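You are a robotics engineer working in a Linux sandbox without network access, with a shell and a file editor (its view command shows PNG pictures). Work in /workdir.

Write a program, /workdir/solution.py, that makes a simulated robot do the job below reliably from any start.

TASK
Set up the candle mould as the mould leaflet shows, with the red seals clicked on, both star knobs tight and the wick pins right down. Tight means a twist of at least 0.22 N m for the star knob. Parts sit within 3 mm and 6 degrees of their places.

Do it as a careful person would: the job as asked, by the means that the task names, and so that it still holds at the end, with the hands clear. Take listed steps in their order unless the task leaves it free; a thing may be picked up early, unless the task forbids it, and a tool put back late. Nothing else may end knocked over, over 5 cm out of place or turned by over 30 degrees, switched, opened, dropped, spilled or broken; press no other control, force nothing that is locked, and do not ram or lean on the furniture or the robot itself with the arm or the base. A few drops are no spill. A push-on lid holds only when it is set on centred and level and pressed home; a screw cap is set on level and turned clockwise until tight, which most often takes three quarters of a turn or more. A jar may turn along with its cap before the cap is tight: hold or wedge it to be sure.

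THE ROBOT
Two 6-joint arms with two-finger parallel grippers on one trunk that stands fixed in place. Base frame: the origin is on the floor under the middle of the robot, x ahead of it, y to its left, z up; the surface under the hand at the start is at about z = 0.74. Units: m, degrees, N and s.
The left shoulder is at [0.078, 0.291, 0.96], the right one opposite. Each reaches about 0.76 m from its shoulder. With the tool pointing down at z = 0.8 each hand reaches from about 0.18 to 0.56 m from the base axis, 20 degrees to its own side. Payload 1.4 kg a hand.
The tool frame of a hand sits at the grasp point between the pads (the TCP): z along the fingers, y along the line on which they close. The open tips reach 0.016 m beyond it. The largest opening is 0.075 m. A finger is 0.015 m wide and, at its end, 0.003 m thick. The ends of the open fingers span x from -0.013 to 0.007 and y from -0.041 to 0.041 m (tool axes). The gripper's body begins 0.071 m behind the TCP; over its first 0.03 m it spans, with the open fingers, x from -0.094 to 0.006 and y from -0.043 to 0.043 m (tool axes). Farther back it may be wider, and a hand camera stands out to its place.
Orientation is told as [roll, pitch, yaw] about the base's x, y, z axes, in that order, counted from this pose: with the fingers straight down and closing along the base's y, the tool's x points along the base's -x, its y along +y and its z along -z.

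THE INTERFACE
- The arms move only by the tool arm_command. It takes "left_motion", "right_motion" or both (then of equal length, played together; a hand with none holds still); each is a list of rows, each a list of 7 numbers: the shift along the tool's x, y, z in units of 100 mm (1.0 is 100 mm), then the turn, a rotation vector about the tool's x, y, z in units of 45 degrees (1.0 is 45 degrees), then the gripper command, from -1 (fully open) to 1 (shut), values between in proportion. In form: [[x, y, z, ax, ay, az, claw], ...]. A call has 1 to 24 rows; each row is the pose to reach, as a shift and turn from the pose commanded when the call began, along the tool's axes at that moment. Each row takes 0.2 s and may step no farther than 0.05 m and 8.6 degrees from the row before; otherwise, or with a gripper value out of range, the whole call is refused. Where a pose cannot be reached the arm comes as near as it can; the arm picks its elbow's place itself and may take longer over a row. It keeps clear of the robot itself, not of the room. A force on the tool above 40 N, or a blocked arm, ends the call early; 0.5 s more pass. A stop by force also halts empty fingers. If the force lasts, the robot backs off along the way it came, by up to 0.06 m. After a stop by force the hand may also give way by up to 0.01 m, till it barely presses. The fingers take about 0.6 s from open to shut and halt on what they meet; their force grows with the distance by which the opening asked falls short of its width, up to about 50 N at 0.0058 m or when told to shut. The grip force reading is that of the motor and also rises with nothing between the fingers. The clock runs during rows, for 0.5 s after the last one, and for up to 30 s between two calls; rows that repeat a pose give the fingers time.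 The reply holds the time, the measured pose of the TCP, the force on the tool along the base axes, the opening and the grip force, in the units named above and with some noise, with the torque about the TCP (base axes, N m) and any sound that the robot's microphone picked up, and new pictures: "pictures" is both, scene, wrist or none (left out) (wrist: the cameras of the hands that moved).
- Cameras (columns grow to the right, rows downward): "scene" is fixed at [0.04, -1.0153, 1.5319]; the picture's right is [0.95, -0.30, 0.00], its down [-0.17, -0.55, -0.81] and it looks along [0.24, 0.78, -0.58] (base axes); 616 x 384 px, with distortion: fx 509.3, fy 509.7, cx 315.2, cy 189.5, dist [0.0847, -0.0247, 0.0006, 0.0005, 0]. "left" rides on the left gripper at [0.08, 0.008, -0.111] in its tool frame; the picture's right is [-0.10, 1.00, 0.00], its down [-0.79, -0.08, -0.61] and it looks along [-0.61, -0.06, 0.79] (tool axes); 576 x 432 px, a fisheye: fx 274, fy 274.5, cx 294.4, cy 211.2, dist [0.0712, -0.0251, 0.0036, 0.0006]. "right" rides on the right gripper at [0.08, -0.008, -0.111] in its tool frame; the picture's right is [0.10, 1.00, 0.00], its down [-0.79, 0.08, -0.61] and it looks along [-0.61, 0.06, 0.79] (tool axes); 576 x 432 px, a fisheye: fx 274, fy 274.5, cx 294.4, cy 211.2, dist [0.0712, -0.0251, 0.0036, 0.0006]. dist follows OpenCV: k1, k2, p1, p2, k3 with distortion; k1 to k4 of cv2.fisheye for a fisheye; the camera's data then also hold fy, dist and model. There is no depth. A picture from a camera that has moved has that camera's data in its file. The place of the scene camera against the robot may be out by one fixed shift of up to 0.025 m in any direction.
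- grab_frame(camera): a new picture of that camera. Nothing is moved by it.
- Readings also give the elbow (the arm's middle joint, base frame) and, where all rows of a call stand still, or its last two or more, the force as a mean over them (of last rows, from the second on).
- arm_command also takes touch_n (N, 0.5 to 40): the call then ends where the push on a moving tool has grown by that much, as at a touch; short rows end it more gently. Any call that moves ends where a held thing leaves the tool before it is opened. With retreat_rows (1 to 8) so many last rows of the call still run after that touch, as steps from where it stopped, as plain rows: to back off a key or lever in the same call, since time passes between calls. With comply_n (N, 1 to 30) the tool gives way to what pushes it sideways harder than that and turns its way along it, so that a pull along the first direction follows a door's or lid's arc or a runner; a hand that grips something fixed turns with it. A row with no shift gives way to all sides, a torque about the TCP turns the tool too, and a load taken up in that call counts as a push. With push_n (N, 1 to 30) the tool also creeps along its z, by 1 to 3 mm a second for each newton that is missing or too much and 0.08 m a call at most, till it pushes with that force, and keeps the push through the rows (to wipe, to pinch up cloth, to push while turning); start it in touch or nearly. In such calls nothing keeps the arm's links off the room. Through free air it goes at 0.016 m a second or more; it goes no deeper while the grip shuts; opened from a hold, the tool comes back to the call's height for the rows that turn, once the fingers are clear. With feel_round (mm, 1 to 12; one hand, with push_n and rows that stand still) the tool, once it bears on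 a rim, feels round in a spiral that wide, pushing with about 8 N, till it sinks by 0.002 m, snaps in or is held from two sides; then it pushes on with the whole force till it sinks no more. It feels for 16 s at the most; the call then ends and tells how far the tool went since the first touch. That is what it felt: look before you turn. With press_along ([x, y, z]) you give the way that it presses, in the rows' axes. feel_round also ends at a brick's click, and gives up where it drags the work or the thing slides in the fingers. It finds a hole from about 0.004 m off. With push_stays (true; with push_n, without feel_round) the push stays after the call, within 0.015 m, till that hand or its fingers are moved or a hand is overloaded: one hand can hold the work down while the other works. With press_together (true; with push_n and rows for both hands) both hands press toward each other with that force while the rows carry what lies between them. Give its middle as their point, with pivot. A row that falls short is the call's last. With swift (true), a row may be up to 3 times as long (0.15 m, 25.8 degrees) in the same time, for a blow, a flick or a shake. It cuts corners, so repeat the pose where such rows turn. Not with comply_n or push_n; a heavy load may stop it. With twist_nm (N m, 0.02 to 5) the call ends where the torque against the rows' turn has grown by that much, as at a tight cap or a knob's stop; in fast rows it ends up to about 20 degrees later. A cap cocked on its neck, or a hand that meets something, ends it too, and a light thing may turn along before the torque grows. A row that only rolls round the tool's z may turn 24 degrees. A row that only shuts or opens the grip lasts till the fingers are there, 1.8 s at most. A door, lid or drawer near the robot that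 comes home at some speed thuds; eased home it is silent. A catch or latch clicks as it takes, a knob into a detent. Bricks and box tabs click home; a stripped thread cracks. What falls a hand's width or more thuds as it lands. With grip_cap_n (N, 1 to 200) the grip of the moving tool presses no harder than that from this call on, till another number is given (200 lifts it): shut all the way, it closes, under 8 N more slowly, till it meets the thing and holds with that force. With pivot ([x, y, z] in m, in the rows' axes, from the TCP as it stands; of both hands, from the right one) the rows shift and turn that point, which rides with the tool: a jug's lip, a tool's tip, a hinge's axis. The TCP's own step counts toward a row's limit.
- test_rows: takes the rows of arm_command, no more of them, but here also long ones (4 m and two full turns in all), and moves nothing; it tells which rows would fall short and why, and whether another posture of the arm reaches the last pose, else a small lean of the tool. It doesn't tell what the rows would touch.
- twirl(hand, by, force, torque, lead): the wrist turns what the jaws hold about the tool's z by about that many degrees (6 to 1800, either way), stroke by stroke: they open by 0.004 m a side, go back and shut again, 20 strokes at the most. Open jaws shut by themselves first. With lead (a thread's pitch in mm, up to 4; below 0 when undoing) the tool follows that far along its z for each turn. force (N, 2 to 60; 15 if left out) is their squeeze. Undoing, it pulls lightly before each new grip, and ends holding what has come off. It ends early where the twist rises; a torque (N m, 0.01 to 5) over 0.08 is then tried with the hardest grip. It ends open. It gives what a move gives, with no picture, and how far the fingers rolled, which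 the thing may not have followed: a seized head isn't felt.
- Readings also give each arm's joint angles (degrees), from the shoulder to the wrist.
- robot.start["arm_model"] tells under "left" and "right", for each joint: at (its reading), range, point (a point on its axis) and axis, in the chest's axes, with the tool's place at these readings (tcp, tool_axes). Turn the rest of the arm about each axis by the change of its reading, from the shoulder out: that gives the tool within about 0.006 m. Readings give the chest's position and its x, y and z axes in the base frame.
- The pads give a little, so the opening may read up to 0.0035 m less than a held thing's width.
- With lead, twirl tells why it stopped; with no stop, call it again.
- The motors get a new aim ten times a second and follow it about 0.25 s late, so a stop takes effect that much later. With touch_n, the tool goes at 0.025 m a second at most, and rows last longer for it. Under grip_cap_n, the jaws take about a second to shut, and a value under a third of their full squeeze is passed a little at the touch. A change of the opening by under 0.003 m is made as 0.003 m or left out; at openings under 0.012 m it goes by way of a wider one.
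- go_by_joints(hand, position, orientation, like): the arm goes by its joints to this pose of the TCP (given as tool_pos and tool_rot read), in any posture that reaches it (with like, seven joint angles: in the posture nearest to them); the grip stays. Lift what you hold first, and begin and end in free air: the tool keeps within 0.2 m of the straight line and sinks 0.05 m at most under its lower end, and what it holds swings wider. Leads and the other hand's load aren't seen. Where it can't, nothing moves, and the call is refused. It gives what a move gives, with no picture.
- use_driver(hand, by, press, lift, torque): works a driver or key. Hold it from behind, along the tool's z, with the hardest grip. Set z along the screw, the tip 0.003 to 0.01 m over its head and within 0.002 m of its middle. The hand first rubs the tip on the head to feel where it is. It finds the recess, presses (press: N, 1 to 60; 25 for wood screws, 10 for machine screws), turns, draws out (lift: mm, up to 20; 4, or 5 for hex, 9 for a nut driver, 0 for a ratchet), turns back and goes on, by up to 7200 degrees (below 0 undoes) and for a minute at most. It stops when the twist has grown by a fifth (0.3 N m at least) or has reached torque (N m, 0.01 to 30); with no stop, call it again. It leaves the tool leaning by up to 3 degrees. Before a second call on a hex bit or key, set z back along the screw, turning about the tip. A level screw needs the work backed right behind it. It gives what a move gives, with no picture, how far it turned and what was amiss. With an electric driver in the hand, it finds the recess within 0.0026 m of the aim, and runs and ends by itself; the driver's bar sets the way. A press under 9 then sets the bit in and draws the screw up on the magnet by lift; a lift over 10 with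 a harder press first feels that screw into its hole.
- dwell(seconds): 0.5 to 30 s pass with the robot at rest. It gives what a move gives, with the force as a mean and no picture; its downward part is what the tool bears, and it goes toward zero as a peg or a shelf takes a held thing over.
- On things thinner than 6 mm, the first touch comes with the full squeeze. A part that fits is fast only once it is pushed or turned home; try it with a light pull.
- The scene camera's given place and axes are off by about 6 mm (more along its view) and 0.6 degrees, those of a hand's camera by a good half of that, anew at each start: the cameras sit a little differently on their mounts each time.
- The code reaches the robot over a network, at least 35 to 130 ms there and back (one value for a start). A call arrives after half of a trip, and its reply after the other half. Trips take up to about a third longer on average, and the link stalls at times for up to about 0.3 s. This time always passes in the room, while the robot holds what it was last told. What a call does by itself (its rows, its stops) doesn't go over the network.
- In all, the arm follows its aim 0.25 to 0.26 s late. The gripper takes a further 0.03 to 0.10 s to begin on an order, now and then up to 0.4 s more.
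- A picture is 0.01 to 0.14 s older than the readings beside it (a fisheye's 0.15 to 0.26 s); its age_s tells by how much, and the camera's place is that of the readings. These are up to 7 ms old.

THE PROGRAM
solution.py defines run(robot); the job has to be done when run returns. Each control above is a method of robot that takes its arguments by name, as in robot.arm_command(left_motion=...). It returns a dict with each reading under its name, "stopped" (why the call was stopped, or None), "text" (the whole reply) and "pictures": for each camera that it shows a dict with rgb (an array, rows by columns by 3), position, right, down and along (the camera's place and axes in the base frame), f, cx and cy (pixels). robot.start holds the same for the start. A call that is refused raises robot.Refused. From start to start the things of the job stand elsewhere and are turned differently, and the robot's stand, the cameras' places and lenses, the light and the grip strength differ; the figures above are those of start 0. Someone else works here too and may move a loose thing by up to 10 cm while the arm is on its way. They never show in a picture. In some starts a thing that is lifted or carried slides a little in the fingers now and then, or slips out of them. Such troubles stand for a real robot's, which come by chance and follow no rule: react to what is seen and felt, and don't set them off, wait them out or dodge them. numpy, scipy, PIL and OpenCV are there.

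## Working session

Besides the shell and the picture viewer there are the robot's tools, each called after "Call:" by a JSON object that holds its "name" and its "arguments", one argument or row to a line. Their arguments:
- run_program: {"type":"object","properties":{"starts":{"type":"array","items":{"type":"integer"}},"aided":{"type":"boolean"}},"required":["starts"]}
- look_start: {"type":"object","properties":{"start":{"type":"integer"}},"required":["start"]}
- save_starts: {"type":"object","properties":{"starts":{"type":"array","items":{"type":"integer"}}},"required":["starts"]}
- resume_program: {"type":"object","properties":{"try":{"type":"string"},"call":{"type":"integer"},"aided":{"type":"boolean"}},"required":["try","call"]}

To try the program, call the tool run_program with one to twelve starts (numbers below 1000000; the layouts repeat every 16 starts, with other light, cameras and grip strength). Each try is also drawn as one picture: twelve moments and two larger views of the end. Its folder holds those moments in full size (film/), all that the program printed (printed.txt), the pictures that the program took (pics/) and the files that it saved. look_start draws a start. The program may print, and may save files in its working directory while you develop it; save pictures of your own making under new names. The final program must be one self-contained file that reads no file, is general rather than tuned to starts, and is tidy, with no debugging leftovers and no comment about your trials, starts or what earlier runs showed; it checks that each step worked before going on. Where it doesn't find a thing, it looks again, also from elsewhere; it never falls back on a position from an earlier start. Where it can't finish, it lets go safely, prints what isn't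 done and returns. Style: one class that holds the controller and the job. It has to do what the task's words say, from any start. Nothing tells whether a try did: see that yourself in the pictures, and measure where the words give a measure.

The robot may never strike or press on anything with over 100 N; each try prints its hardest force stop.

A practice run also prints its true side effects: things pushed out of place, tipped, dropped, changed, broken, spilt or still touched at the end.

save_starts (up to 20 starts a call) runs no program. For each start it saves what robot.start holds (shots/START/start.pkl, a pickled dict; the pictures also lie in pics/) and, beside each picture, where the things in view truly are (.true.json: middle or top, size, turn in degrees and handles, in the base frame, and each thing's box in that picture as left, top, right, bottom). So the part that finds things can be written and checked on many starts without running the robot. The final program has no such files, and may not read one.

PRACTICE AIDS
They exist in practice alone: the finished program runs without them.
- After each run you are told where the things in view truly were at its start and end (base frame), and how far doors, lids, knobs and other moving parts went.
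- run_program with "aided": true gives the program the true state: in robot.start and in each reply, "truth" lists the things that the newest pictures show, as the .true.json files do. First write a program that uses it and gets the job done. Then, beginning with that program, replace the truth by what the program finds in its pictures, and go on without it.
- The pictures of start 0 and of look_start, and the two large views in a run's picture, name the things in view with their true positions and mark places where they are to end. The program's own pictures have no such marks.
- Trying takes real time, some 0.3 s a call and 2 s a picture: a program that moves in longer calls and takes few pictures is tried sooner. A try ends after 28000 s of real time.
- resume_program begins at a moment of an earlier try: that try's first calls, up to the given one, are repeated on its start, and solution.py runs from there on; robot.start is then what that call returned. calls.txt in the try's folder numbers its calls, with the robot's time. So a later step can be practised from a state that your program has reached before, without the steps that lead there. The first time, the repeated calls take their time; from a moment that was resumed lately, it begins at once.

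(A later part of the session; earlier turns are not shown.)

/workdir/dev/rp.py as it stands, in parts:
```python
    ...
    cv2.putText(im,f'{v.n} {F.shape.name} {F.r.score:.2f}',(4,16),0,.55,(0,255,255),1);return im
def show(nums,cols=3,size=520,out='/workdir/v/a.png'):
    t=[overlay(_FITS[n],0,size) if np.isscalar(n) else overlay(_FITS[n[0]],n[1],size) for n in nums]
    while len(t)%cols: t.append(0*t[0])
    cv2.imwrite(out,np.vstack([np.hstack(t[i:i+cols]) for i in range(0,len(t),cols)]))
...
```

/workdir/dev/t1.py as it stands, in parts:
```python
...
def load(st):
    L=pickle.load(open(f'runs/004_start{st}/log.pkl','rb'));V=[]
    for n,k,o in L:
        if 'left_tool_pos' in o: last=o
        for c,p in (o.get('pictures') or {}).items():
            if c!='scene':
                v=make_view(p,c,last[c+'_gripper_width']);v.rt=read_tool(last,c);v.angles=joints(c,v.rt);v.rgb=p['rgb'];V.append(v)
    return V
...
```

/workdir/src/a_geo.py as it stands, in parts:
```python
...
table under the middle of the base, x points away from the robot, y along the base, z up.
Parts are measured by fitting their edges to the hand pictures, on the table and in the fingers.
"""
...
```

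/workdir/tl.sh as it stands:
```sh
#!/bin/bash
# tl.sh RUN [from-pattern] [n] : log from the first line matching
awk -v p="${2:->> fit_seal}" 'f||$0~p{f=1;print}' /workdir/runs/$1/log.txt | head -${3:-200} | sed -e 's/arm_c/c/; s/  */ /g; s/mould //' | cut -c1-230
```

```bash
cd /workdir && ./tl.sh 018_start5 RESUME 200
```

```text
RESUME ('015_start5', 493)
>> survey
>> install seal
>> install tube
>> install pouring plate
>> install star knob
>> install wick bar
>> install wick pin
>> plan wick pin
 SNAP 493
 plan right cost 20 tilt 20 from [129 -204] to [0 -30]
>> take
#494 945s r c20 [121.3 -204.5 174.2] [-1 -20 0] F [2 1 -0] [0.04 0.00 -0.04] w36.0 0N 
#495 946s r c2 [122.5 -205.1 174.9] [-1 -20 0] F [-1 0 1] [-0.04 -0.01 0.02] w32.0 0N 
#496 947s r c1P [122.5 -205.1 174.9] [-1 -20 0] F [-1 0 0] [-0.02 -0.02 0.01] w32.0 0N 
 fit wick pin v[496] s1.00/102 b0.4 [128.5 -203.6 4.0][0.7 0.0 -1.4] d [-0.6 -0.1 -0.6] [0.7 -0.0 -0.0]
#497 948s r c1 [120.0 -202.5 160.8] [-1 -20 0] F [4 -1 0] [-0.01 0.00 0.02] w32.0 0N 
#498 949s r c1P [119.9 -202.4 160.7] [-1 -20 0] F [4 -1 0] [-0.01 0.01 -0.03] w32.0 0N 
 fit wick pin v[498] s1.00/101 b0.2 [130.3 -201.6 3.8][0.6 0.1 -1.4] d [1.8 2.0 -0.2] [0.6 0.0 -0.0]
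#499 950s r c1 [124.1 -200.8 164.3] [-1 -21 0] F [-3 -0 -1] [-0.02 -0.02 0.01] w32.0 0N 
#500 951s r c5 {'touch_n': 12} [125.5 -201.3 144.1] [-1 -20 0] F [-0 -0 -0] [0.00 0.04 0.06] w32.0 0N 
#501 953s r c5 [124.3 -201.1 134.2] [-2 -20 0] F [1 -0 1] [0.03 0.03 0.06] w32.0 0N 
#502 954s r c2 {'grip_cap_n': 60} [123.9 -201.3 133.8] [-2 -20 0] F [2 -1 3] [0.00 0.04 0.00] w12.5 56N 
#503 956s r c9 [124.9 -202.6 187.8] [-2 -20 0] load[132.0 -203.2 57.9][-0.1 -0.3 -1.6] F [-4 1 -0] [-0.02 0.00 -0.02] w12.5 56N 
 true wick pin [129 -202 125] -92.0 1 foot 60
#504 957s r c1P [124.9 -202.6 187.8] [-2 -20 0] load[132.0 -203.2 57.9][-0.1 -0.3 -1.6] F [-3 1 -1] [0.00 -0.02 0.01] w12.5 56N 
 true wick pin [129 -202 125] -92.0 1 foot 60
 fit wick pin v[504] s0.90/87 b-0.0 [134.0 -202.7 57.6][-0.1 -1.3 -1.6] d [2.0 0.5 -0.2] [0.0 -1.0 -0.0]
>> bring right
 SNAP 504
#505 961s r c17 [-2.4 -36.0 274.0] [59 -20 1] load[-0.6 -30.7 143.8][0.1 0.6 59.5] F [3 1 1] [-0.03 0.07 0.00] w12.5 56N 
 true wick pin [-1 -33 211] -31.0 1 foot 146
>> line_up right
 SNAP 505
#506 962s r c1P [-2.8 -36.1 273.8] [59 -20 1] load[-1.3 -30.8 143.6][0.2 0.7 59.5] F [2 1 1] [-0.05 0.03 -0.02] w12.5 56N 
 true wick pin [-1 -33 211] -31.0 1 foot 146
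 fit wick bar v[506] s0.67/169 b0.7 [1.0 -0.2 119.9][0.1 -0.1 -0.0] d [1.0 -0.2 0.2] [0.1 -0.1 -0.0]
 fit wick pin v[506] s0.98/88 b0.1 [-1.6 -29.0 143.5][0.7 0.1 59.5] d [-0.4 0.3 -0.2] [0.1 -0.1 -0.0]
#507 963s r c1 [-2.6 -34.3 274.6] [60 -20 0] load[0.1 -28.7 144.5][0.1 0.1 59.8] F [0 0 0] [0.02 0.01 -0.01] w12.5 56N 
 true wick pin [0 -32 212] -30.0 0 foot 147
#508 963s r c1P [-2.5 -34.1 274.6] [60 -20 0] load[0.2 -28.5 144.5][0.1 0.1 59.8] F [0 -1 -1] [0.00 0.00 -0.03] w12.5 56N 
 true wick pin [0 -32 212] -30.0 0 foot 147
 fit wick bar v[508] s0.66/163 b0.5 [0.5 0.9 119.8][0.0 -0.0 0.1] d [0.5 0.9 0.1] [0.0 -0.0 0.1]
 fit wick pin v[508] s0.97/89 b0.2 [0.8 -28.8 144.5][0.5 -0.3 59.7] d [-0.8 -0.4 -0.2] [-0.2 0.1 -0.0]
#509 965s r c4 [-3.5 -35.8 265.9] [60 -20 0] load[-1.2 -30.3 135.8][0.1 0.2 59.9] F [2 -0 0] [-0.01 0.00 0.03] w12.5 56N 
 true wick pin [-1 -32 203] -30.0 1 foot 138
>> line_up right
 SNAP 509
#510 966s r c1P [-3.5 -35.8 265.9] [60 -20 0] load[-1.2 -30.3 135.8][0.1 0.2 59.9] F [2 0 1] [0.01 0.01 -0.02] w12.5 56N 
 true wick pin [-1 -32 203] -30.0 1 foot 138
 fit wick bar v[510] s0.68/145 b0.2 [0.1 0.1 120.1][0.1 -0.0 0.1] d [0.1 0.1 0.4] [0.1 -0.0 0.1]
 fit wick pin v[510] s0.97/89 b0.1 [-0.5 -28.2 135.5][0.5 -0.2 59.9] d [-0.6 0.0 -0.2] [0.0 0.1 -0.0]
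#511 966s r c1 [-3.2 -35.3 265.6] [60 -20 0] load[-0.9 -29.8 135.5][0.1 0.3 59.9] F [2 0 0] [0.03 0.02 -0.02] w12.5 56N 
 true wick pin [-1 -32 203] -30.0 1 foot 138
#512 967s r c1P [-3.2 -35.3 265.6] [60 -20 0] load[-0.9 -29.8 135.5][0.1 0.3 59.9] F [2 0 1] [0.02 0.02 0.00] w12.5 56N 
 true wick pin [-1 -32 203] -30.0 1 foot 138
 fit wick bar v[512] s0.66/159 b0.6 [0.5 0.1 120.1][0.1 -0.0 0.1] d [0.5 0.1 0.4] [0.1 -0.0 0.1]
 fit wick pin v[512] s0.99/89 b0.2 [-1.0 -28.7 135.6][0.4 -0.1 59.9] d [-0.8 -0.1 -0.2] [-0.1 0.1 -0.0]
#513 968s r c1 [-3.1 -36.5 265.8] [60 -20 0] load[-0.5 -31.1 135.7][0.0 0.2 60.0] F [3 1 1] [0.00 0.01 -0.02] w12.5 56N 
 true wick pin [-1 -32 203] -30.0 1 foot 138
#514 969s r c1P [-3.4 -36.0 265.6] [60 -20 0] load[-0.7 -30.4 135.5][0.0 0.1 60.3] F [2 0 1] [0.01 0.04 0.01] w12.5 57N 
 true wick pin [-1 -32 203] -30.0 0 foot 138
 fit wick bar v[514] s0.69/166 b0.7 [0.9 -0.9 119.6][0.2 -0.1 -0.0] d [0.9 -0.9 -0.1] [0.2 -0.1 -0.0]
 fit wick pin v[514] s0.96/89 b0.1 [-0.9 -28.5 135.9][0.4 -0.2 60.4] d [-0.9 -0.3 -0.2] [-0.1 0.2 -0.0]
#515 970s r c1 [-3.3 -35.8 266.3] [60 -20 0] load[-0.4 -30.2 136.2][0.0 -0.0 60.2] F [1 -0 1] [0.02 0.02 0.00] w12.5 56N 
 true wick pin [-1 -32 203] -30.0 0 foot 138
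#516 970s r c1P [-3.3 -35.8 266.3] [60 -20 0] load[-0.4 -30.2 136.2][0.0 -0.0 60.2] F [2 0 1] [0.01 0.02 0.00] w12.5 55N 
 true wick pin [-1 -32 203] -30.0 0 foot 138
 fit wick bar v[516] s0.71/167 b0.3 [1.1 -1.6 119.5][0.1 -0.0 -0.1] d [1.1 -1.6 -0.2] [0.1 -0.0 -0.1]
 fit wick pin v[516] s0.98/89 b0.2 [-0.4 -28.3 136.2][0.5 -0.4 60.3] d [-0.8 -0.0 -0.3] [-0.0 0.2 -0.0]
#517 971s r c1 [-2.7 -35.8 265.8] [60 -21 0] load[0.6 -30.0 135.7][-0.0 -0.2 60.1] F [1 1 1] [0.01 0.01 -0.02] w12.5 56N 
 true wick pin [0 -32 203] -30.0 0 foot 138
#518 972s r c1P [-2.7 -35.8 265.8] [60 -21 0] load[0.6 -30.0 135.7][-0.0 -0.2 60.1] F [1 0 1] [-0.01 0.01 -0.02] w12.5 56N 
 true wick pin [0 -32 203] -30.0 0 foot 138
 fit wick bar v[518] s0.71/167 b0.2 [0.8 -1.8 119.5][0.1 -0.0 -0.1] d [0.8 -1.8 -0.2] [0.1 -0.0 -0.1]
 fit wick pin v[518] s0.96/89 b0.1 [0.7 -29.2 135.9][0.3 -0.3 60.2] d [-1.2 -0.7 -0.2] [-0.3 0.3 -0.0]
#519 974s r c24 {'touch_n': 5} [-2.2 -35.0 260.2] [60 -21 0] load[1.4 -29.0 130.2][-0.0 -0.4 60.3] F [-0 0 -1] [0.02 -0.01 -0.01] w12.5 56N stopped in row 5 (right hand): the force on the tool changed by as much as was asked; the 
 true wick pin [1 -32 197] -30.0 0 foot 132
#520 974s r c24 {'touch_n': 5} [-2.6 -34.8 260.3] [60 -21 -0] load[1.3 -28.8 130.3][-0.1 -0.5 60.3] F [-2 0 -1] [0.04 -0.02 0.00] w12.5 56N stopped in row 2 (right hand): the force on the tool changed by as much as was asked; the 
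 true wick pin [0 -32 197] -30.0 0 foot 133
#521 976s r c4 [-1.2 -35.3 275.3] [60 -21 0] load[2.5 -29.4 145.3][-0.0 -0.4 60.0] F [0 1 -0] [0.01 -0.05 0.01] w12.5 56N 
 true wick pin [2 -32 212] -30.0 0 foot 147
>> line_up right
 SNAP 521
#522 977s r c1P [-1.2 -35.3 275.2] [60 -21 0] load[2.5 -29.4 145.2][-0.0 -0.4 60.0] F [-1 0 -1] [0.01 0.02 0.01] w12.5 56N 
 true wick pin [2 -32 212] -30.0 0 foot 147
 fit wick bar v[522] s0.74/175 b0.8 [1.3 -1.1 119.3][0.1 -0.1 -0.2] d [1.3 -1.1 -0.4] [0.1 -0.1 -0.2]
 fit wick pin v[522] s0.97/89 b0.2 [1.7 -29.3 145.3][0.4 -0.3 60.0] d [-1.4 -0.5 -0.2] [-0.2 0.4 -0.1]
#523 978s r c1 [-2.1 -35.6 274.8] [60 -21 0] load[0.9 -30.0 144.7][0.0 -0.0 60.1] F [2 0 -0] [0.01 0.03 0.01] w12.5 56N 
 true wick pin [1 -32 211] -30.0 0 foot 146
#524 978s r c1P [-2.1 -35.6 274.8] [60 -21 0] load[0.9 -30.0 144.7][0.0 -0.0 60.1] F [3 0 0] [-0.01 -0.01 0.03] w12.5 56N 
 true wick pin [1 -32 211] -30.0 0 foot 146
 fit wick bar v[524] s0.71/173 b0.7 [1.0 -0.8 119.7][0.1 -0.1 -0.1] d [1.0 -0.8 0.0] [0.1 -0.1 -0.1]
 fit wick pin v[524] s0.99/89 b0.2 [0.9 -29.2 144.3][0.6 -0.2 60.0] d [-1.3 -0.3 -0.2] [-0.2 0.4 -0.1]
#525 980s r c4 [-4.2 -36.0 265.7] [60 -20 1] load[-2.1 -30.6 135.6][0.1 0.4 60.0] F [3 0 0] [0.03 0.01 0.00] w12.5 56N 
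 true wick pin [-1 -33 202] -30.0 1 foot 137
>> line_up right
 SNAP 525
#526 980s r c1P [-4.2 -36.0 265.7] [60 -20 1] load[-2.1 -30.6 135.6][0.1 0.4 60.0] F [1 0 1] [-0.02 0.04 0.05] w12.5 56N 
 true wick pin [-2 -33 202] -30.0 1 foot 137
 fit wick bar v[526] s0.69/160 b0.8 [0.8 -0.5 119.8][0.2 -0.1 -0.0] d [0.8 -0.5 0.1] [0.2 -0.1 -0.0]
 fit wick pin v[526] s0.94/89 b0.1 [-2.4 -30.3 135.5][0.5 0.4 59.9] d [-1.5 -0.9 -0.2] [-0.4 0.4 -0.1]
#527 981s r c1 [-3.8 -36.0 265.8] [60 -20 0] load[-1.4 -30.7 135.7][0.1 0.2 60.0] F [2 0 2] [0.02 0.03 0.01] w12.5 56N 
 true wick pin [-1 -33 202] -30.0 1 foot 138
#528 982s r c1P [-3.9 -36.0 265.8] [60 -20 0] load[-1.5 -30.7 135.7][0.1 0.2 60.0] F [2 -0 1] [0.01 0.00 -0.03] w12.5 56N 
 true wick pin [-1 -33 202] -30.0 1 foot 138
 fit wick bar v[528] s0.63/152 b1.0 [0.7 -0.1 120.0][0.1 -0.1 0.0] d [0.7 -0.1 0.3] [0.1 -0.1 0.0]
 fit wick pin v[528] s0.96/89 b0.2 [-1.8 -30.2 135.5][0.5 0.1 59.9] d [-1.4 -0.6 -0.2] [-0.3 0.4 -0.1]
#529 983s r c1 [-2.9 -36.1 266.1] [60 -20 0] load[-0.2 -30.6 136.0][0.0 0.1 59.9] F [-2 -1 -1] [-0.02 -0.01 -0.02] w12.5 55N 
 true wick pin [0 -33 204] -30.0 0 foot 139
#530 984s r c1P [-2.8 -36.1 266.1] [60 -21 0] load[0.2 -30.5 136.0][-0.0 -0.0 59.9] F [-1 -0 -2] [-0.01 -0.02 0.01] w12.5 56N 
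 true wick pin [0 -33 204] -30.0 0 foot 139
 fit wick bar v[530] s0.70/162 b0.2 [0.4 -0.6 119.5][0.0 -0.0 -0.0] d [0.4 -0.6 -0.2] [0.0 -0.0 -0.0]
 fit wick pin v[530] s0.96/89 b0.2 [0.5 -28.6 136.4][0.7 -0.4 59.9] d [-1.2 0.0 -0.2] [-0.0 0.3 -0.1]
#531 985s r c24 {'touch_n': 5} [-3.0 -35.4 260.1] [60 -21 0] load[0.3 -29.5 130.0][0.0 -0.3 60.0] F [-2 -1 -1] [0.02 0.00 0.03] w12.5 56N stopped in row 4 (right hand): the force on the tool changed by as much as was asked; the co
 true wick pin [-1 -33 197] -30.0 0 foot 132
#532 986s r c24 {'touch_n': 5} [-3.1 -35.3 260.4] [60 -21 0] load[0.5 -29.3 130.3][-0.0 -0.4 60.0] F [-2 -0 -1] [0.01 0.01 -0.01] w12.5 56N stopped in row 3 (right hand): the force on the tool changed by as much as was asked; the 
 true wick pin [0 -33 197] -30.0 0 foot 133
#533 988s r c4 [-0.7 -35.4 275.6] [60 -21 0] load[2.6 -29.9 145.5][-0.1 -0.1 60.0] F [-2 -0 -1] [-0.01 -0.01 -0.03] w12.5 56N 
 true wick pin [2 -33 213] -30.0 0 foot 148
>> line_up right
 SNAP 533
#534 988s r c1P [-0.6 -35.4 275.7] [60 -21 0] load[2.7 -29.9 145.6][-0.1 -0.1 60.0] F [-2 -0 -1] [0.00 0.02 0.02] w12.5 56N 
 true wick pin [2 -33 213] -30.0 0 foot 148
 fit wick bar v[534] s0.68/165 b0.8 [0.6 0.1 119.9][0.1 -0.1 0.1] d [0.6 0.1 0.2] [0.1 -0.1 0.1]
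 fit wick pin v[534] s0.98/89 b0.2 [2.4 -28.8 145.3][0.6 -0.5 59.9] d [-1.1 0.3 -0.3] [0.1 0.3 -0.1]
#535 989s r c1 [-1.9 -36.3 275.6] [60 -20 0] load[0.7 -31.1 145.4][-0.1 0.2 59.9] F [-2 -1 -1] [-0.03 0.00 0.00] w12.5 56N 
 true wick pin [0 -33 213] -30.0 1 foot 148
#536 990s r c1P [-1.9 -36.3 275.6] [60 -20 0] load[0.7 -31.1 145.4][-0.1 0.2 59.9] F [-2 -1 -0] [-0.03 -0.04 0.00] w12.5 56N 
 true wick pin [0 -33 213] -30.0 1 foot 148
 fit wick bar v[536] s0.69/168 b0.6 [0.7 -0.2 119.7][0.1 -0.1 0.0] d [0.7 -0.2 0.0] [0.1 -0.1 0.0]
 fit wick pin v[536] s0.95/89 b0.2 [0.4 -29.3 145.6][0.6 -0.0 59.9] d [-1.3 0.0 -0.2] [-0.0 0.4 -0.1]
#537 991s r c4 [-4.7 -35.5 264.1] [60 -20 1] load[-3.4 -30.4 134.0][0.2 0.8 60.0] F [2 0 2] [-0.01 0.05 -0.02] w12.5 56N 
 true wick pin [-2 -33 201] -30.0 1 foot 136
>> line_up right
 SNAP 537
#538 992s r c1P [-4.8 -35.5 264.1] [60 -20 1] load[-3.5 -30.4 134.0][0.2 0.8 60.0] F [2 -0 1] [-0.04 0.00 0.02] w12.5 56N 
 true wick pin [-2 -33 201] -30.0 1 foot 136
 fit wick bar v[538] s0.63/146 b0.6 [0.0 0.4 120.3][0.1 -0.0 0.1] d [0.0 0.4 0.6] [0.1 -0.0 0.1]
 fit wick pin v[538] s0.95/89 b0.2 [-3.4 -30.4 133.6][0.6 0.8 60.0] d [-1.6 -0.8 -0.1] [-0.3 0.5 -0.1]
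#539 993s r c1 [-3.6 -36.1 264.8] [60 -21 0] load[-0.5 -30.7 134.8][-0.1 -0.1 60.0] F [2 0 1] [-0.03 0.04 0.00] w12.5 57N 
 true wick pin [-1 -33 202] -30.0 0 foot 137
#540 994s r c1P [-3.7 -36.1 264.8] [60 -21 0] load[-0.6 -30.7 134.8][-0.1 -0.1 60.0] F [2 -1 1] [-0.07 -0.01 -0.01] w12.5 56N 
 true wick pin [-1 -33 202] -30.0 0 foot 137
 fit wick bar v[540] s0.67/139 b0.2 [-0.1 -0.0 119.8][0.1 -0.0 0.1] d [-0.1 -0.0 0.1] [0.1 -0.0 0.1]
 fit wick pin v[540] s0.95/89 b0.1 [-0.7 -29.0 135.2][0.5 -0.3 60.0] d [-1.3 -0.2 -0.2] [-0.1 0.4 -0.1]
#541 995s r c24 {'touch_n': 5} [-3.5 -36.0 259.9] [60 -21 -0] load[0.2 -30.3 129.9][-0.1 -0.4 60.0] F [-2 -0 -1] [0.03 0.00 -0.01] w12.5 56N stopped in row 5 (right hand): the force on the tool changed by as much as was asked; the
 true wick pin [-1 -33 197] -30.0 0 foot 133
#542 996s r c24 {'touch_n': 5} [-3.5 -35.9 259.4] [60 -21 0] load[-0.1 -30.3 129.4][-0.1 -0.2 59.9] F [-2 0 -0] [0.00 0.02 0.01] w12.5 56N stopped in row 3 (right hand): the force on the tool changed by as much as was asked; the c
 true wick pin [-1 -33 197] -30.0 0 foot 132
#543 998s r c4 [-1.4 -35.3 276.4] [60 -21 0] load[2.1 -29.5 146.4][-0.0 -0.3 59.9] F [-2 -0 -2] [0.04 -0.03 -0.01] w12.5 57N 
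 true wick pin [1 -32 214] -30.0 0 foot 149
>> line_up right
 SNAP 543
#544 999s r c1P [-1.4 -35.3 276.4] [60 -21 0] load[2.1 -29.5 146.4][-0.0 -0.3 59.9] F [-2 -0 -2] [0.02 -0.02 -0.01] w12.5 55N 
 true wick pin [1 -32 214] -30.0 0 foot 149
 fit wick bar v[544] s0.64/163 b0.7 [0.5 0.3 119.9][0.1 -0.1 0.0] d [0.5 0.3 0.2] [0.1 -0.1 0.0]
 fit wick pin v[544] s0.96/89 b0.1 [1.5 -28.2 146.2][0.7 -0.6 60.0] d [-1.2 0.3 -0.3] [0.1 0.3 -0.1]
#545 999s r c1 [-1.9 -35.6 276.3] [60 -21 0] load[1.7 -29.7 146.2][-0.0 -0.3 60.0] F [-2 -0 -2] [0.01 -0.01 -0.03] w12.5 56N 
 true wick pin [1 -32 214] -30.0 0 foot 149
#546 1000s r c1P [-1.8 -35.6 276.3] [60 -21 0] load[1.8 -29.7 146.2][-0.0 -0.3 60.0] F [-2 0 -1] [0.00 -0.02 0.02] w12.5 56N 
 true wick pin [1 -32 214] -30.0 0 foot 149
 fit wick bar v[546] s0.68/160 b0.4 [0.3 0.1 119.8][0.1 -0.0 0.0] d [0.3 0.1 0.1] [0.1 -0.0 0.0]
 fit wick pin v[546] s0.96/89 b0.1 [1.8 -27.9 146.4][0.7 -0.7 60.0] d [-1.1 0.3 -0.2] [0.1 0.3 -0.1]
#547 1001s r c1 [-2.0 -35.1 276.1] [60 -20 0] load[0.7 -29.4 145.9][0.1 0.1 60.1] F [-3 -0 -1] [0.04 -0.05 0.00] w12.5 56N 
 true wick pin [0 -32 213] -30.0 1 foot 148
#548 1002s r c1P [-2.0 -35.1 276.2] [60 -20 0] load[0.7 -29.4 146.0][0.1 0.1 60.1] F [-3 -0 -1] [0.01 -0.04 0.01] w12.5 56N 
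 true wick pin [0 -32 213] -30.0 1 foot 148
 fit wick bar v[548] s0.68/160 b0.6 [0.3 0.4 120.0][0.1 -0.0 0.1] d [0.3 0.4 0.3] [0.1 -0.0 0.1]
 fit wick pin v[548] s0.95/89 b0.1 [0.5 -27.9 145.8][0.9 -0.3 60.0] d [-1.1 0.5 -0.2] [0.2 0.3 -0.1]
#549 1003s r c4 [-4.2 -36.0 264.5] [60 -20 1] load[-2.9 -30.5 134.4][0.3 0.7 60.0] F [2 0 2] [0.00 0.00 -0.01] w12.5 56N 
 true wick pin [-2 -33 202] -30.0 1 foot 137
>> line_up right
 SNAP 549
#550 1004s r c1P [-4.2 -36.0 264.5] [60 -20 1] load[-2.9 -30.5 134.4][0.3 0.7 60.0] F [2 0 -0] [-0.02 0.02 -0.01] w12.5 56N 
 true wick pin [-2 -33 202] -30.0 1 foot 137
 fit wick bar v[550] s0.69/148 b0.3 [-0.0 0.2 120.1][0.1 -0.0 0.0] d [-0.0 0.2 0.4] [0.1 -0.0 0.0]
 fit wick pin v[550] s0.97/89 b0.2 [-3.1 -29.6 134.4][0.8 0.7 60.0] d [-1.6 -0.6 -0.1] [-0.2 0.5 -0.1]
#551 1005s r c1 [-3.7 -35.8 264.5] [60 -20 1] load[-2.2 -30.6 134.4][0.2 0.6 60.1] F [2 0 0] [-0.01 -0.01 -0.02] w12.5 56N 
 true wick pin [-2 -33 202] -30.0 1 foot 137
#552 1006s r c1P [-3.8 -35.8 264.5] [60 -20 1] load[-2.3 -30.6 134.4][0.2 0.6 60.1] F [1 1 1] [0.04 0.01 -0.02] w12.5 55N 
 true wick pin [-2 -33 202] -30.0 1 foot 137
 fit wick bar v[552] s0.68/144 b0.3 [-0.1 -0.0 119.9][0.1 -0.0 0.1] d [-0.1 -0.0 0.2] [0.1 -0.0 0.1]
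 fit wick pin v[552] s0.94/89 b0.2 [-2.8 -29.5 134.5][0.7 0.6 60.0] d [-1.6 -0.6 -0.1] [-0.2 0.5 -0.1]
#553 1006s r c1 [-3.7 -35.4 265.0] [60 -21 0] load[-0.7 -29.8 135.0][0.0 -0.1 59.9] F [-1 -1 -1] [0.02 0.02 0.00] w12.5 56N 
 true wick pin [-2 -32 202] -30.0 1 foot 137
#554 1007s r c1P [-3.7 -35.4 265.0] [60 -21 0] load[-0.5 -29.9 135.0][-0.0 -0.1 60.0] F [1 -1 -0] [0.00 0.01 0.02] w12.5 57N 
 true wick pin [-1 -32 202] -30.0 1 foot 137
 fit wick bar v[554] s0.66/142 b0.2 [0.0 -0.0 120.0][0.1 -0.0 0.1] d [0.0 -0.0 0.3] [0.1 -0.0 0.1]
 fit wick pin v[554] s0.96/89 b0.1 [-1.0 -28.4 134.9][0.6 -0.4 60.0] d [-1.3 0.1 -0.2] [0.0 0.4 -0.1]
#555 1008s r c1 [-3.0 -35.4 265.9] [60 -21 0] load[0.5 -29.7 135.8][-0.1 -0.3 59.9] F [-1 -0 -2] [0.00 0.02 0.02] w12.5 56N 
 true wick pin [0 -32 203] -30.0 0 foot 138
#556 1009s r c1P [-3.0 -35.4 266.0] [60 -21 0] load[0.5 -29.7 135.9][-0.1 -0.3 59.9] F [-1 -0 -1] [-0.02 0.00 -0.02] w12.5 56N 
 true wick pin [0 -32 203] -30.0 0 foot 138
 fit wick bar v[556] s0.68/147 b0.2 [-0.1 -0.2 119.8][0.1 -0.0 0.1] d [-0.1 -0.2 0.1] [0.1 -0.0 0.1]
 fit wick pin v[556] s0.94/89 b0.2 [0.2 -28.4 136.1][0.5 -0.3 60.0] d [-1.5 -0.2 -0.2] [-0.1 0.5 -0.1]
#557 1010s r c1 [-2.7 -35.4 266.1] [60 -21 0] load[0.8 -29.7 136.0][-0.1 -0.2 59.9] F [2 -0 1] [0.01 0.00 -0.02] w12.5 56N 
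 true wick pin [-1 -32 203] -30.0 0 foot 138
#558 1010s r c1P [-2.8 -35.4 266.0] [60 -21 0] load[0.7 -29.7 135.9][-0.1 -0.2 59.9] F [1 0 -0] [-0.02 -0.05 -0.01] w12.5 56N 
 true wick pin [-1 -32 203] -30.0 0 foot 138
```

```bash
cd /workdir && cat > dev/crop.py <<'EOF'
# crop.py RUN "n1,n2.." x0 y0 x1 y1 scale cols
import sys,pickle,cv2,numpy as np
L=pickle.load(open(f'/workdir/runs/{sys.argv[1]}/log.pkl','rb'))
x0,y0,x1,y1=map(int,sys.argv[3:7]);s=float(sys.argv[7]);cols=int(sys.argv[8]);t=[]
for n in eval('['+sys.argv[2]+']'):
    for c,p in L[n][2]['pictures'].items():
        if c=='scene': continue
        im=cv2.imdecode(p['png'],1)[y0:y1,x0:x1,::-1];im=cv2.resize(im,None,fx=s,fy=s,interpolation=cv2.INTER_CUBIC)
        cv2.putText(im,str(n),(4,16),0,.55,(0,255,255),1);t.append(im)
while len(t)%cols:t.append(0*t[0])
cv2.imwrite('/workdir/v/a.png',np.vstack([np.hstack(t[i:i+cols]) for i in range(0,len(t),cols)]))
EOF
python3 dev/crop.py 018_start5 530 0 0 576 432 2 1
```

```text
(no output)
```

View /workdir/v/a.png

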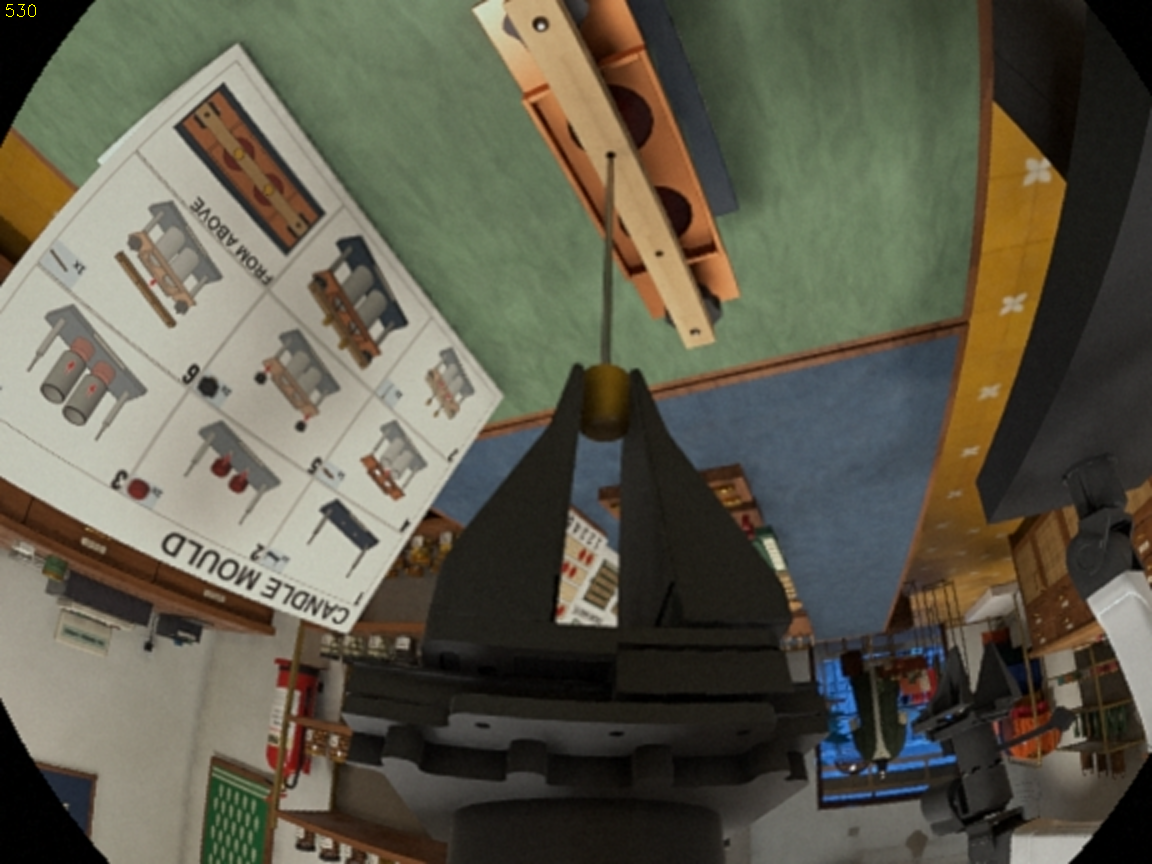

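```bash
cd /workdir && python3 dev/crop.py 018_start5 "506,508,510,514,518,522,526,530,534,538,540,558" 285 55 325 100 9 4
```

```text
(no output)
```

View /workdir/v/a.png

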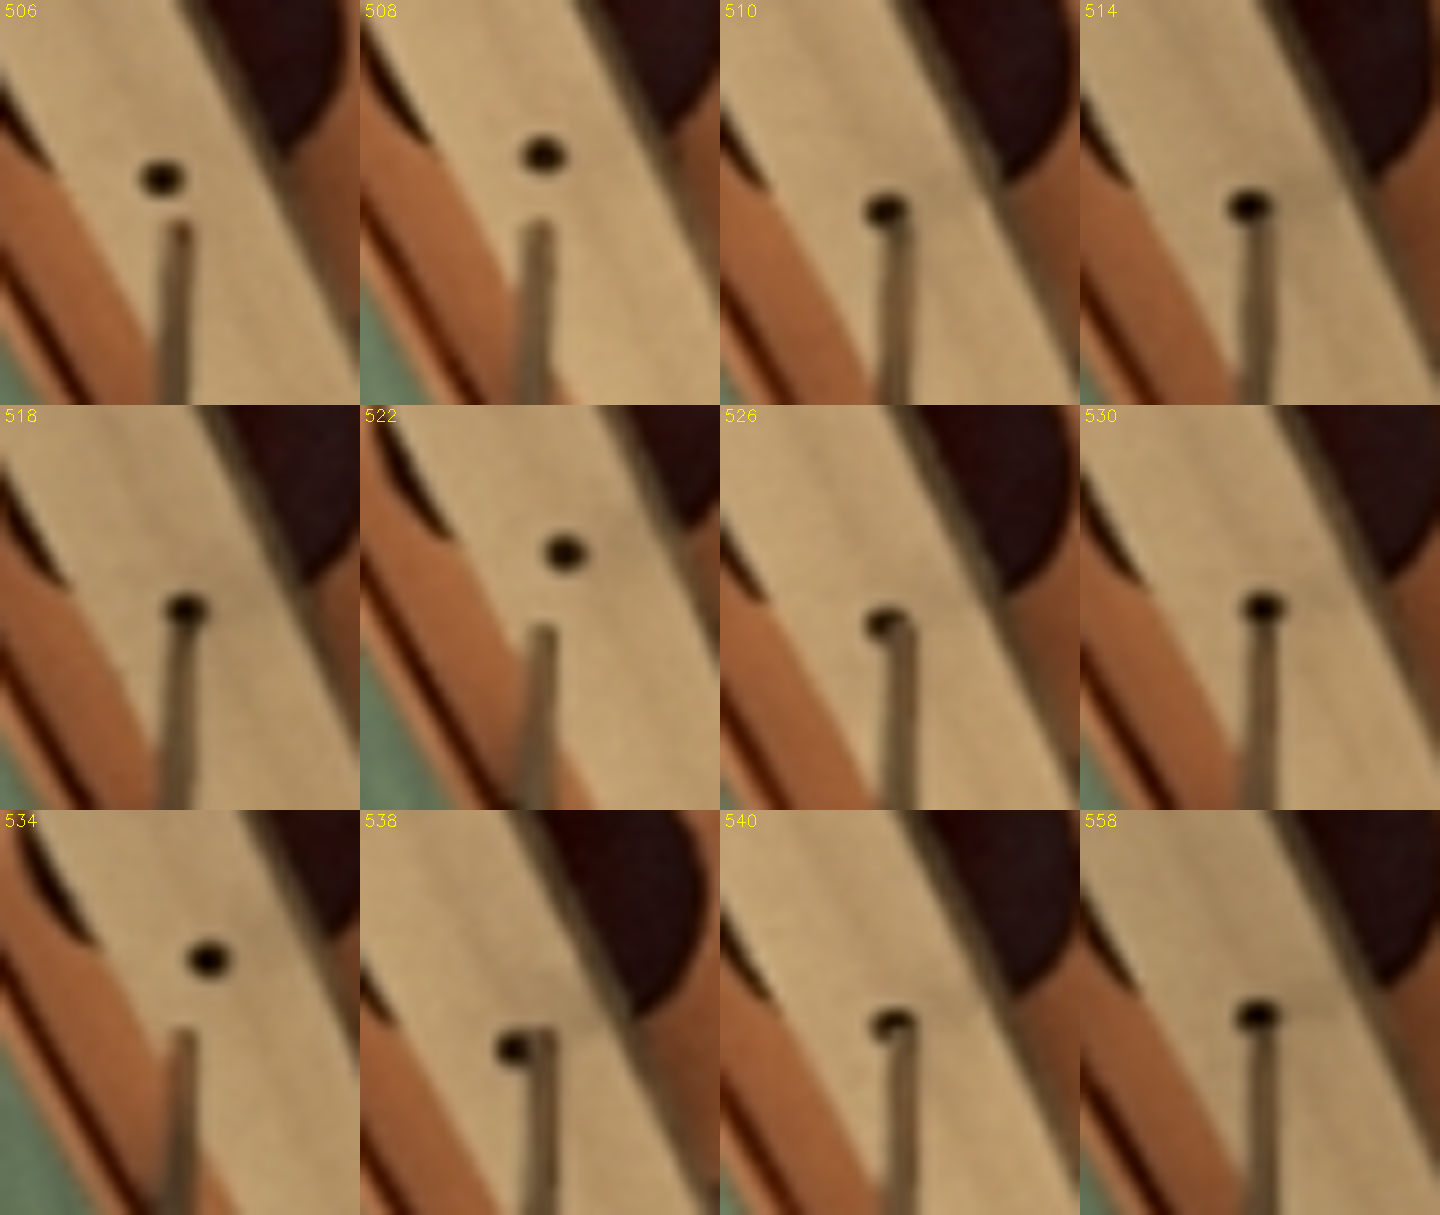

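```bash
cd /workdir && grep -h "part wick pin\|part pin block" runs/*/log.txt | sort | uniq | head -40; head -3 runs/018_start5/calls.txt; tail -2 runs/018_start5/calls.txt; python3 - <<'EOF'
import json,glob
f=sorted(glob.glob('shots/*/pics/*right*.true.json')+glob.glob('shots/*/*right*.true.json'))[0]
for t in json.load(open(f)) if isinstance(json.load(open(f)),list) else json.load(open(f)).get('things',[]):
    if 'pin' in t['name']: print(t)
EOF
```

```text
   part pin block [127.3 -226.9 -0.9][-0.2 -0.6 -1.4]
   part pin block [80.4 -194.6 0.1][-0.2 0.0 27.4]
   part pin block [80.5 -194.6 0.1][-0.1 -0.3 27.4]
   part pin block [80.6 -194.5 -0.3][-0.0 -0.3 27.5]
   part pin block [80.7 -194.4 0.3][-0.2 -0.6 27.4]
   part pin block [80.8 -194.3 -0.3][-0.1 -0.4 27.5]
   part wick pin [125.5 -250.5 4.4][-0.2 -0.7 -1.4]
   part wick pin [129.1 -203.5 4.6][0.3 -0.2 -1.4]
   part wick pin [69.9 -173.4 5.1][0.3 0.6 27.5]
   part wick pin [89.9 -216.4 4.9][-0.2 -0.3 27.4]
1 3.9 s arm_command
2 4.8 s arm_command
3 9.4 s arm_command
568 1021.5 s arm_command
569 1022.9 s arm_command
{'name': 'wick pin', 'centre': [0.506, -0.248, 0.811], 'size': [0.014, 0.014, 0.13], 'yaw': -63.0, 'tilt': 1, 'foot_top_z': [0.746, 0.876], 'box': [208, 228, 224, 276]}
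{'name': 'wick pin', 'centre': [0.525, -0.29, 0.811], 'size': [0.014, 0.014, 0.13], 'yaw': -63.0, 'tilt': 1, 'foot_top_z': [0.746, 0.876]}
{'name': 'pin block', 'centre': [0.515, -0.269, 0.762], 'size': [0.09, 0.045, 0.045], 'yaw': -63.0, 'tilt': 0, 'foot_top_z': [0.74, 0.785], 'box': [214, 199, 244, 244]}
```

```bash
cd /workdir && python3 dev/crop.py 018_start5 "496,498,504,530" 250 120 350 240 7 2
```

```text
(no output)
```

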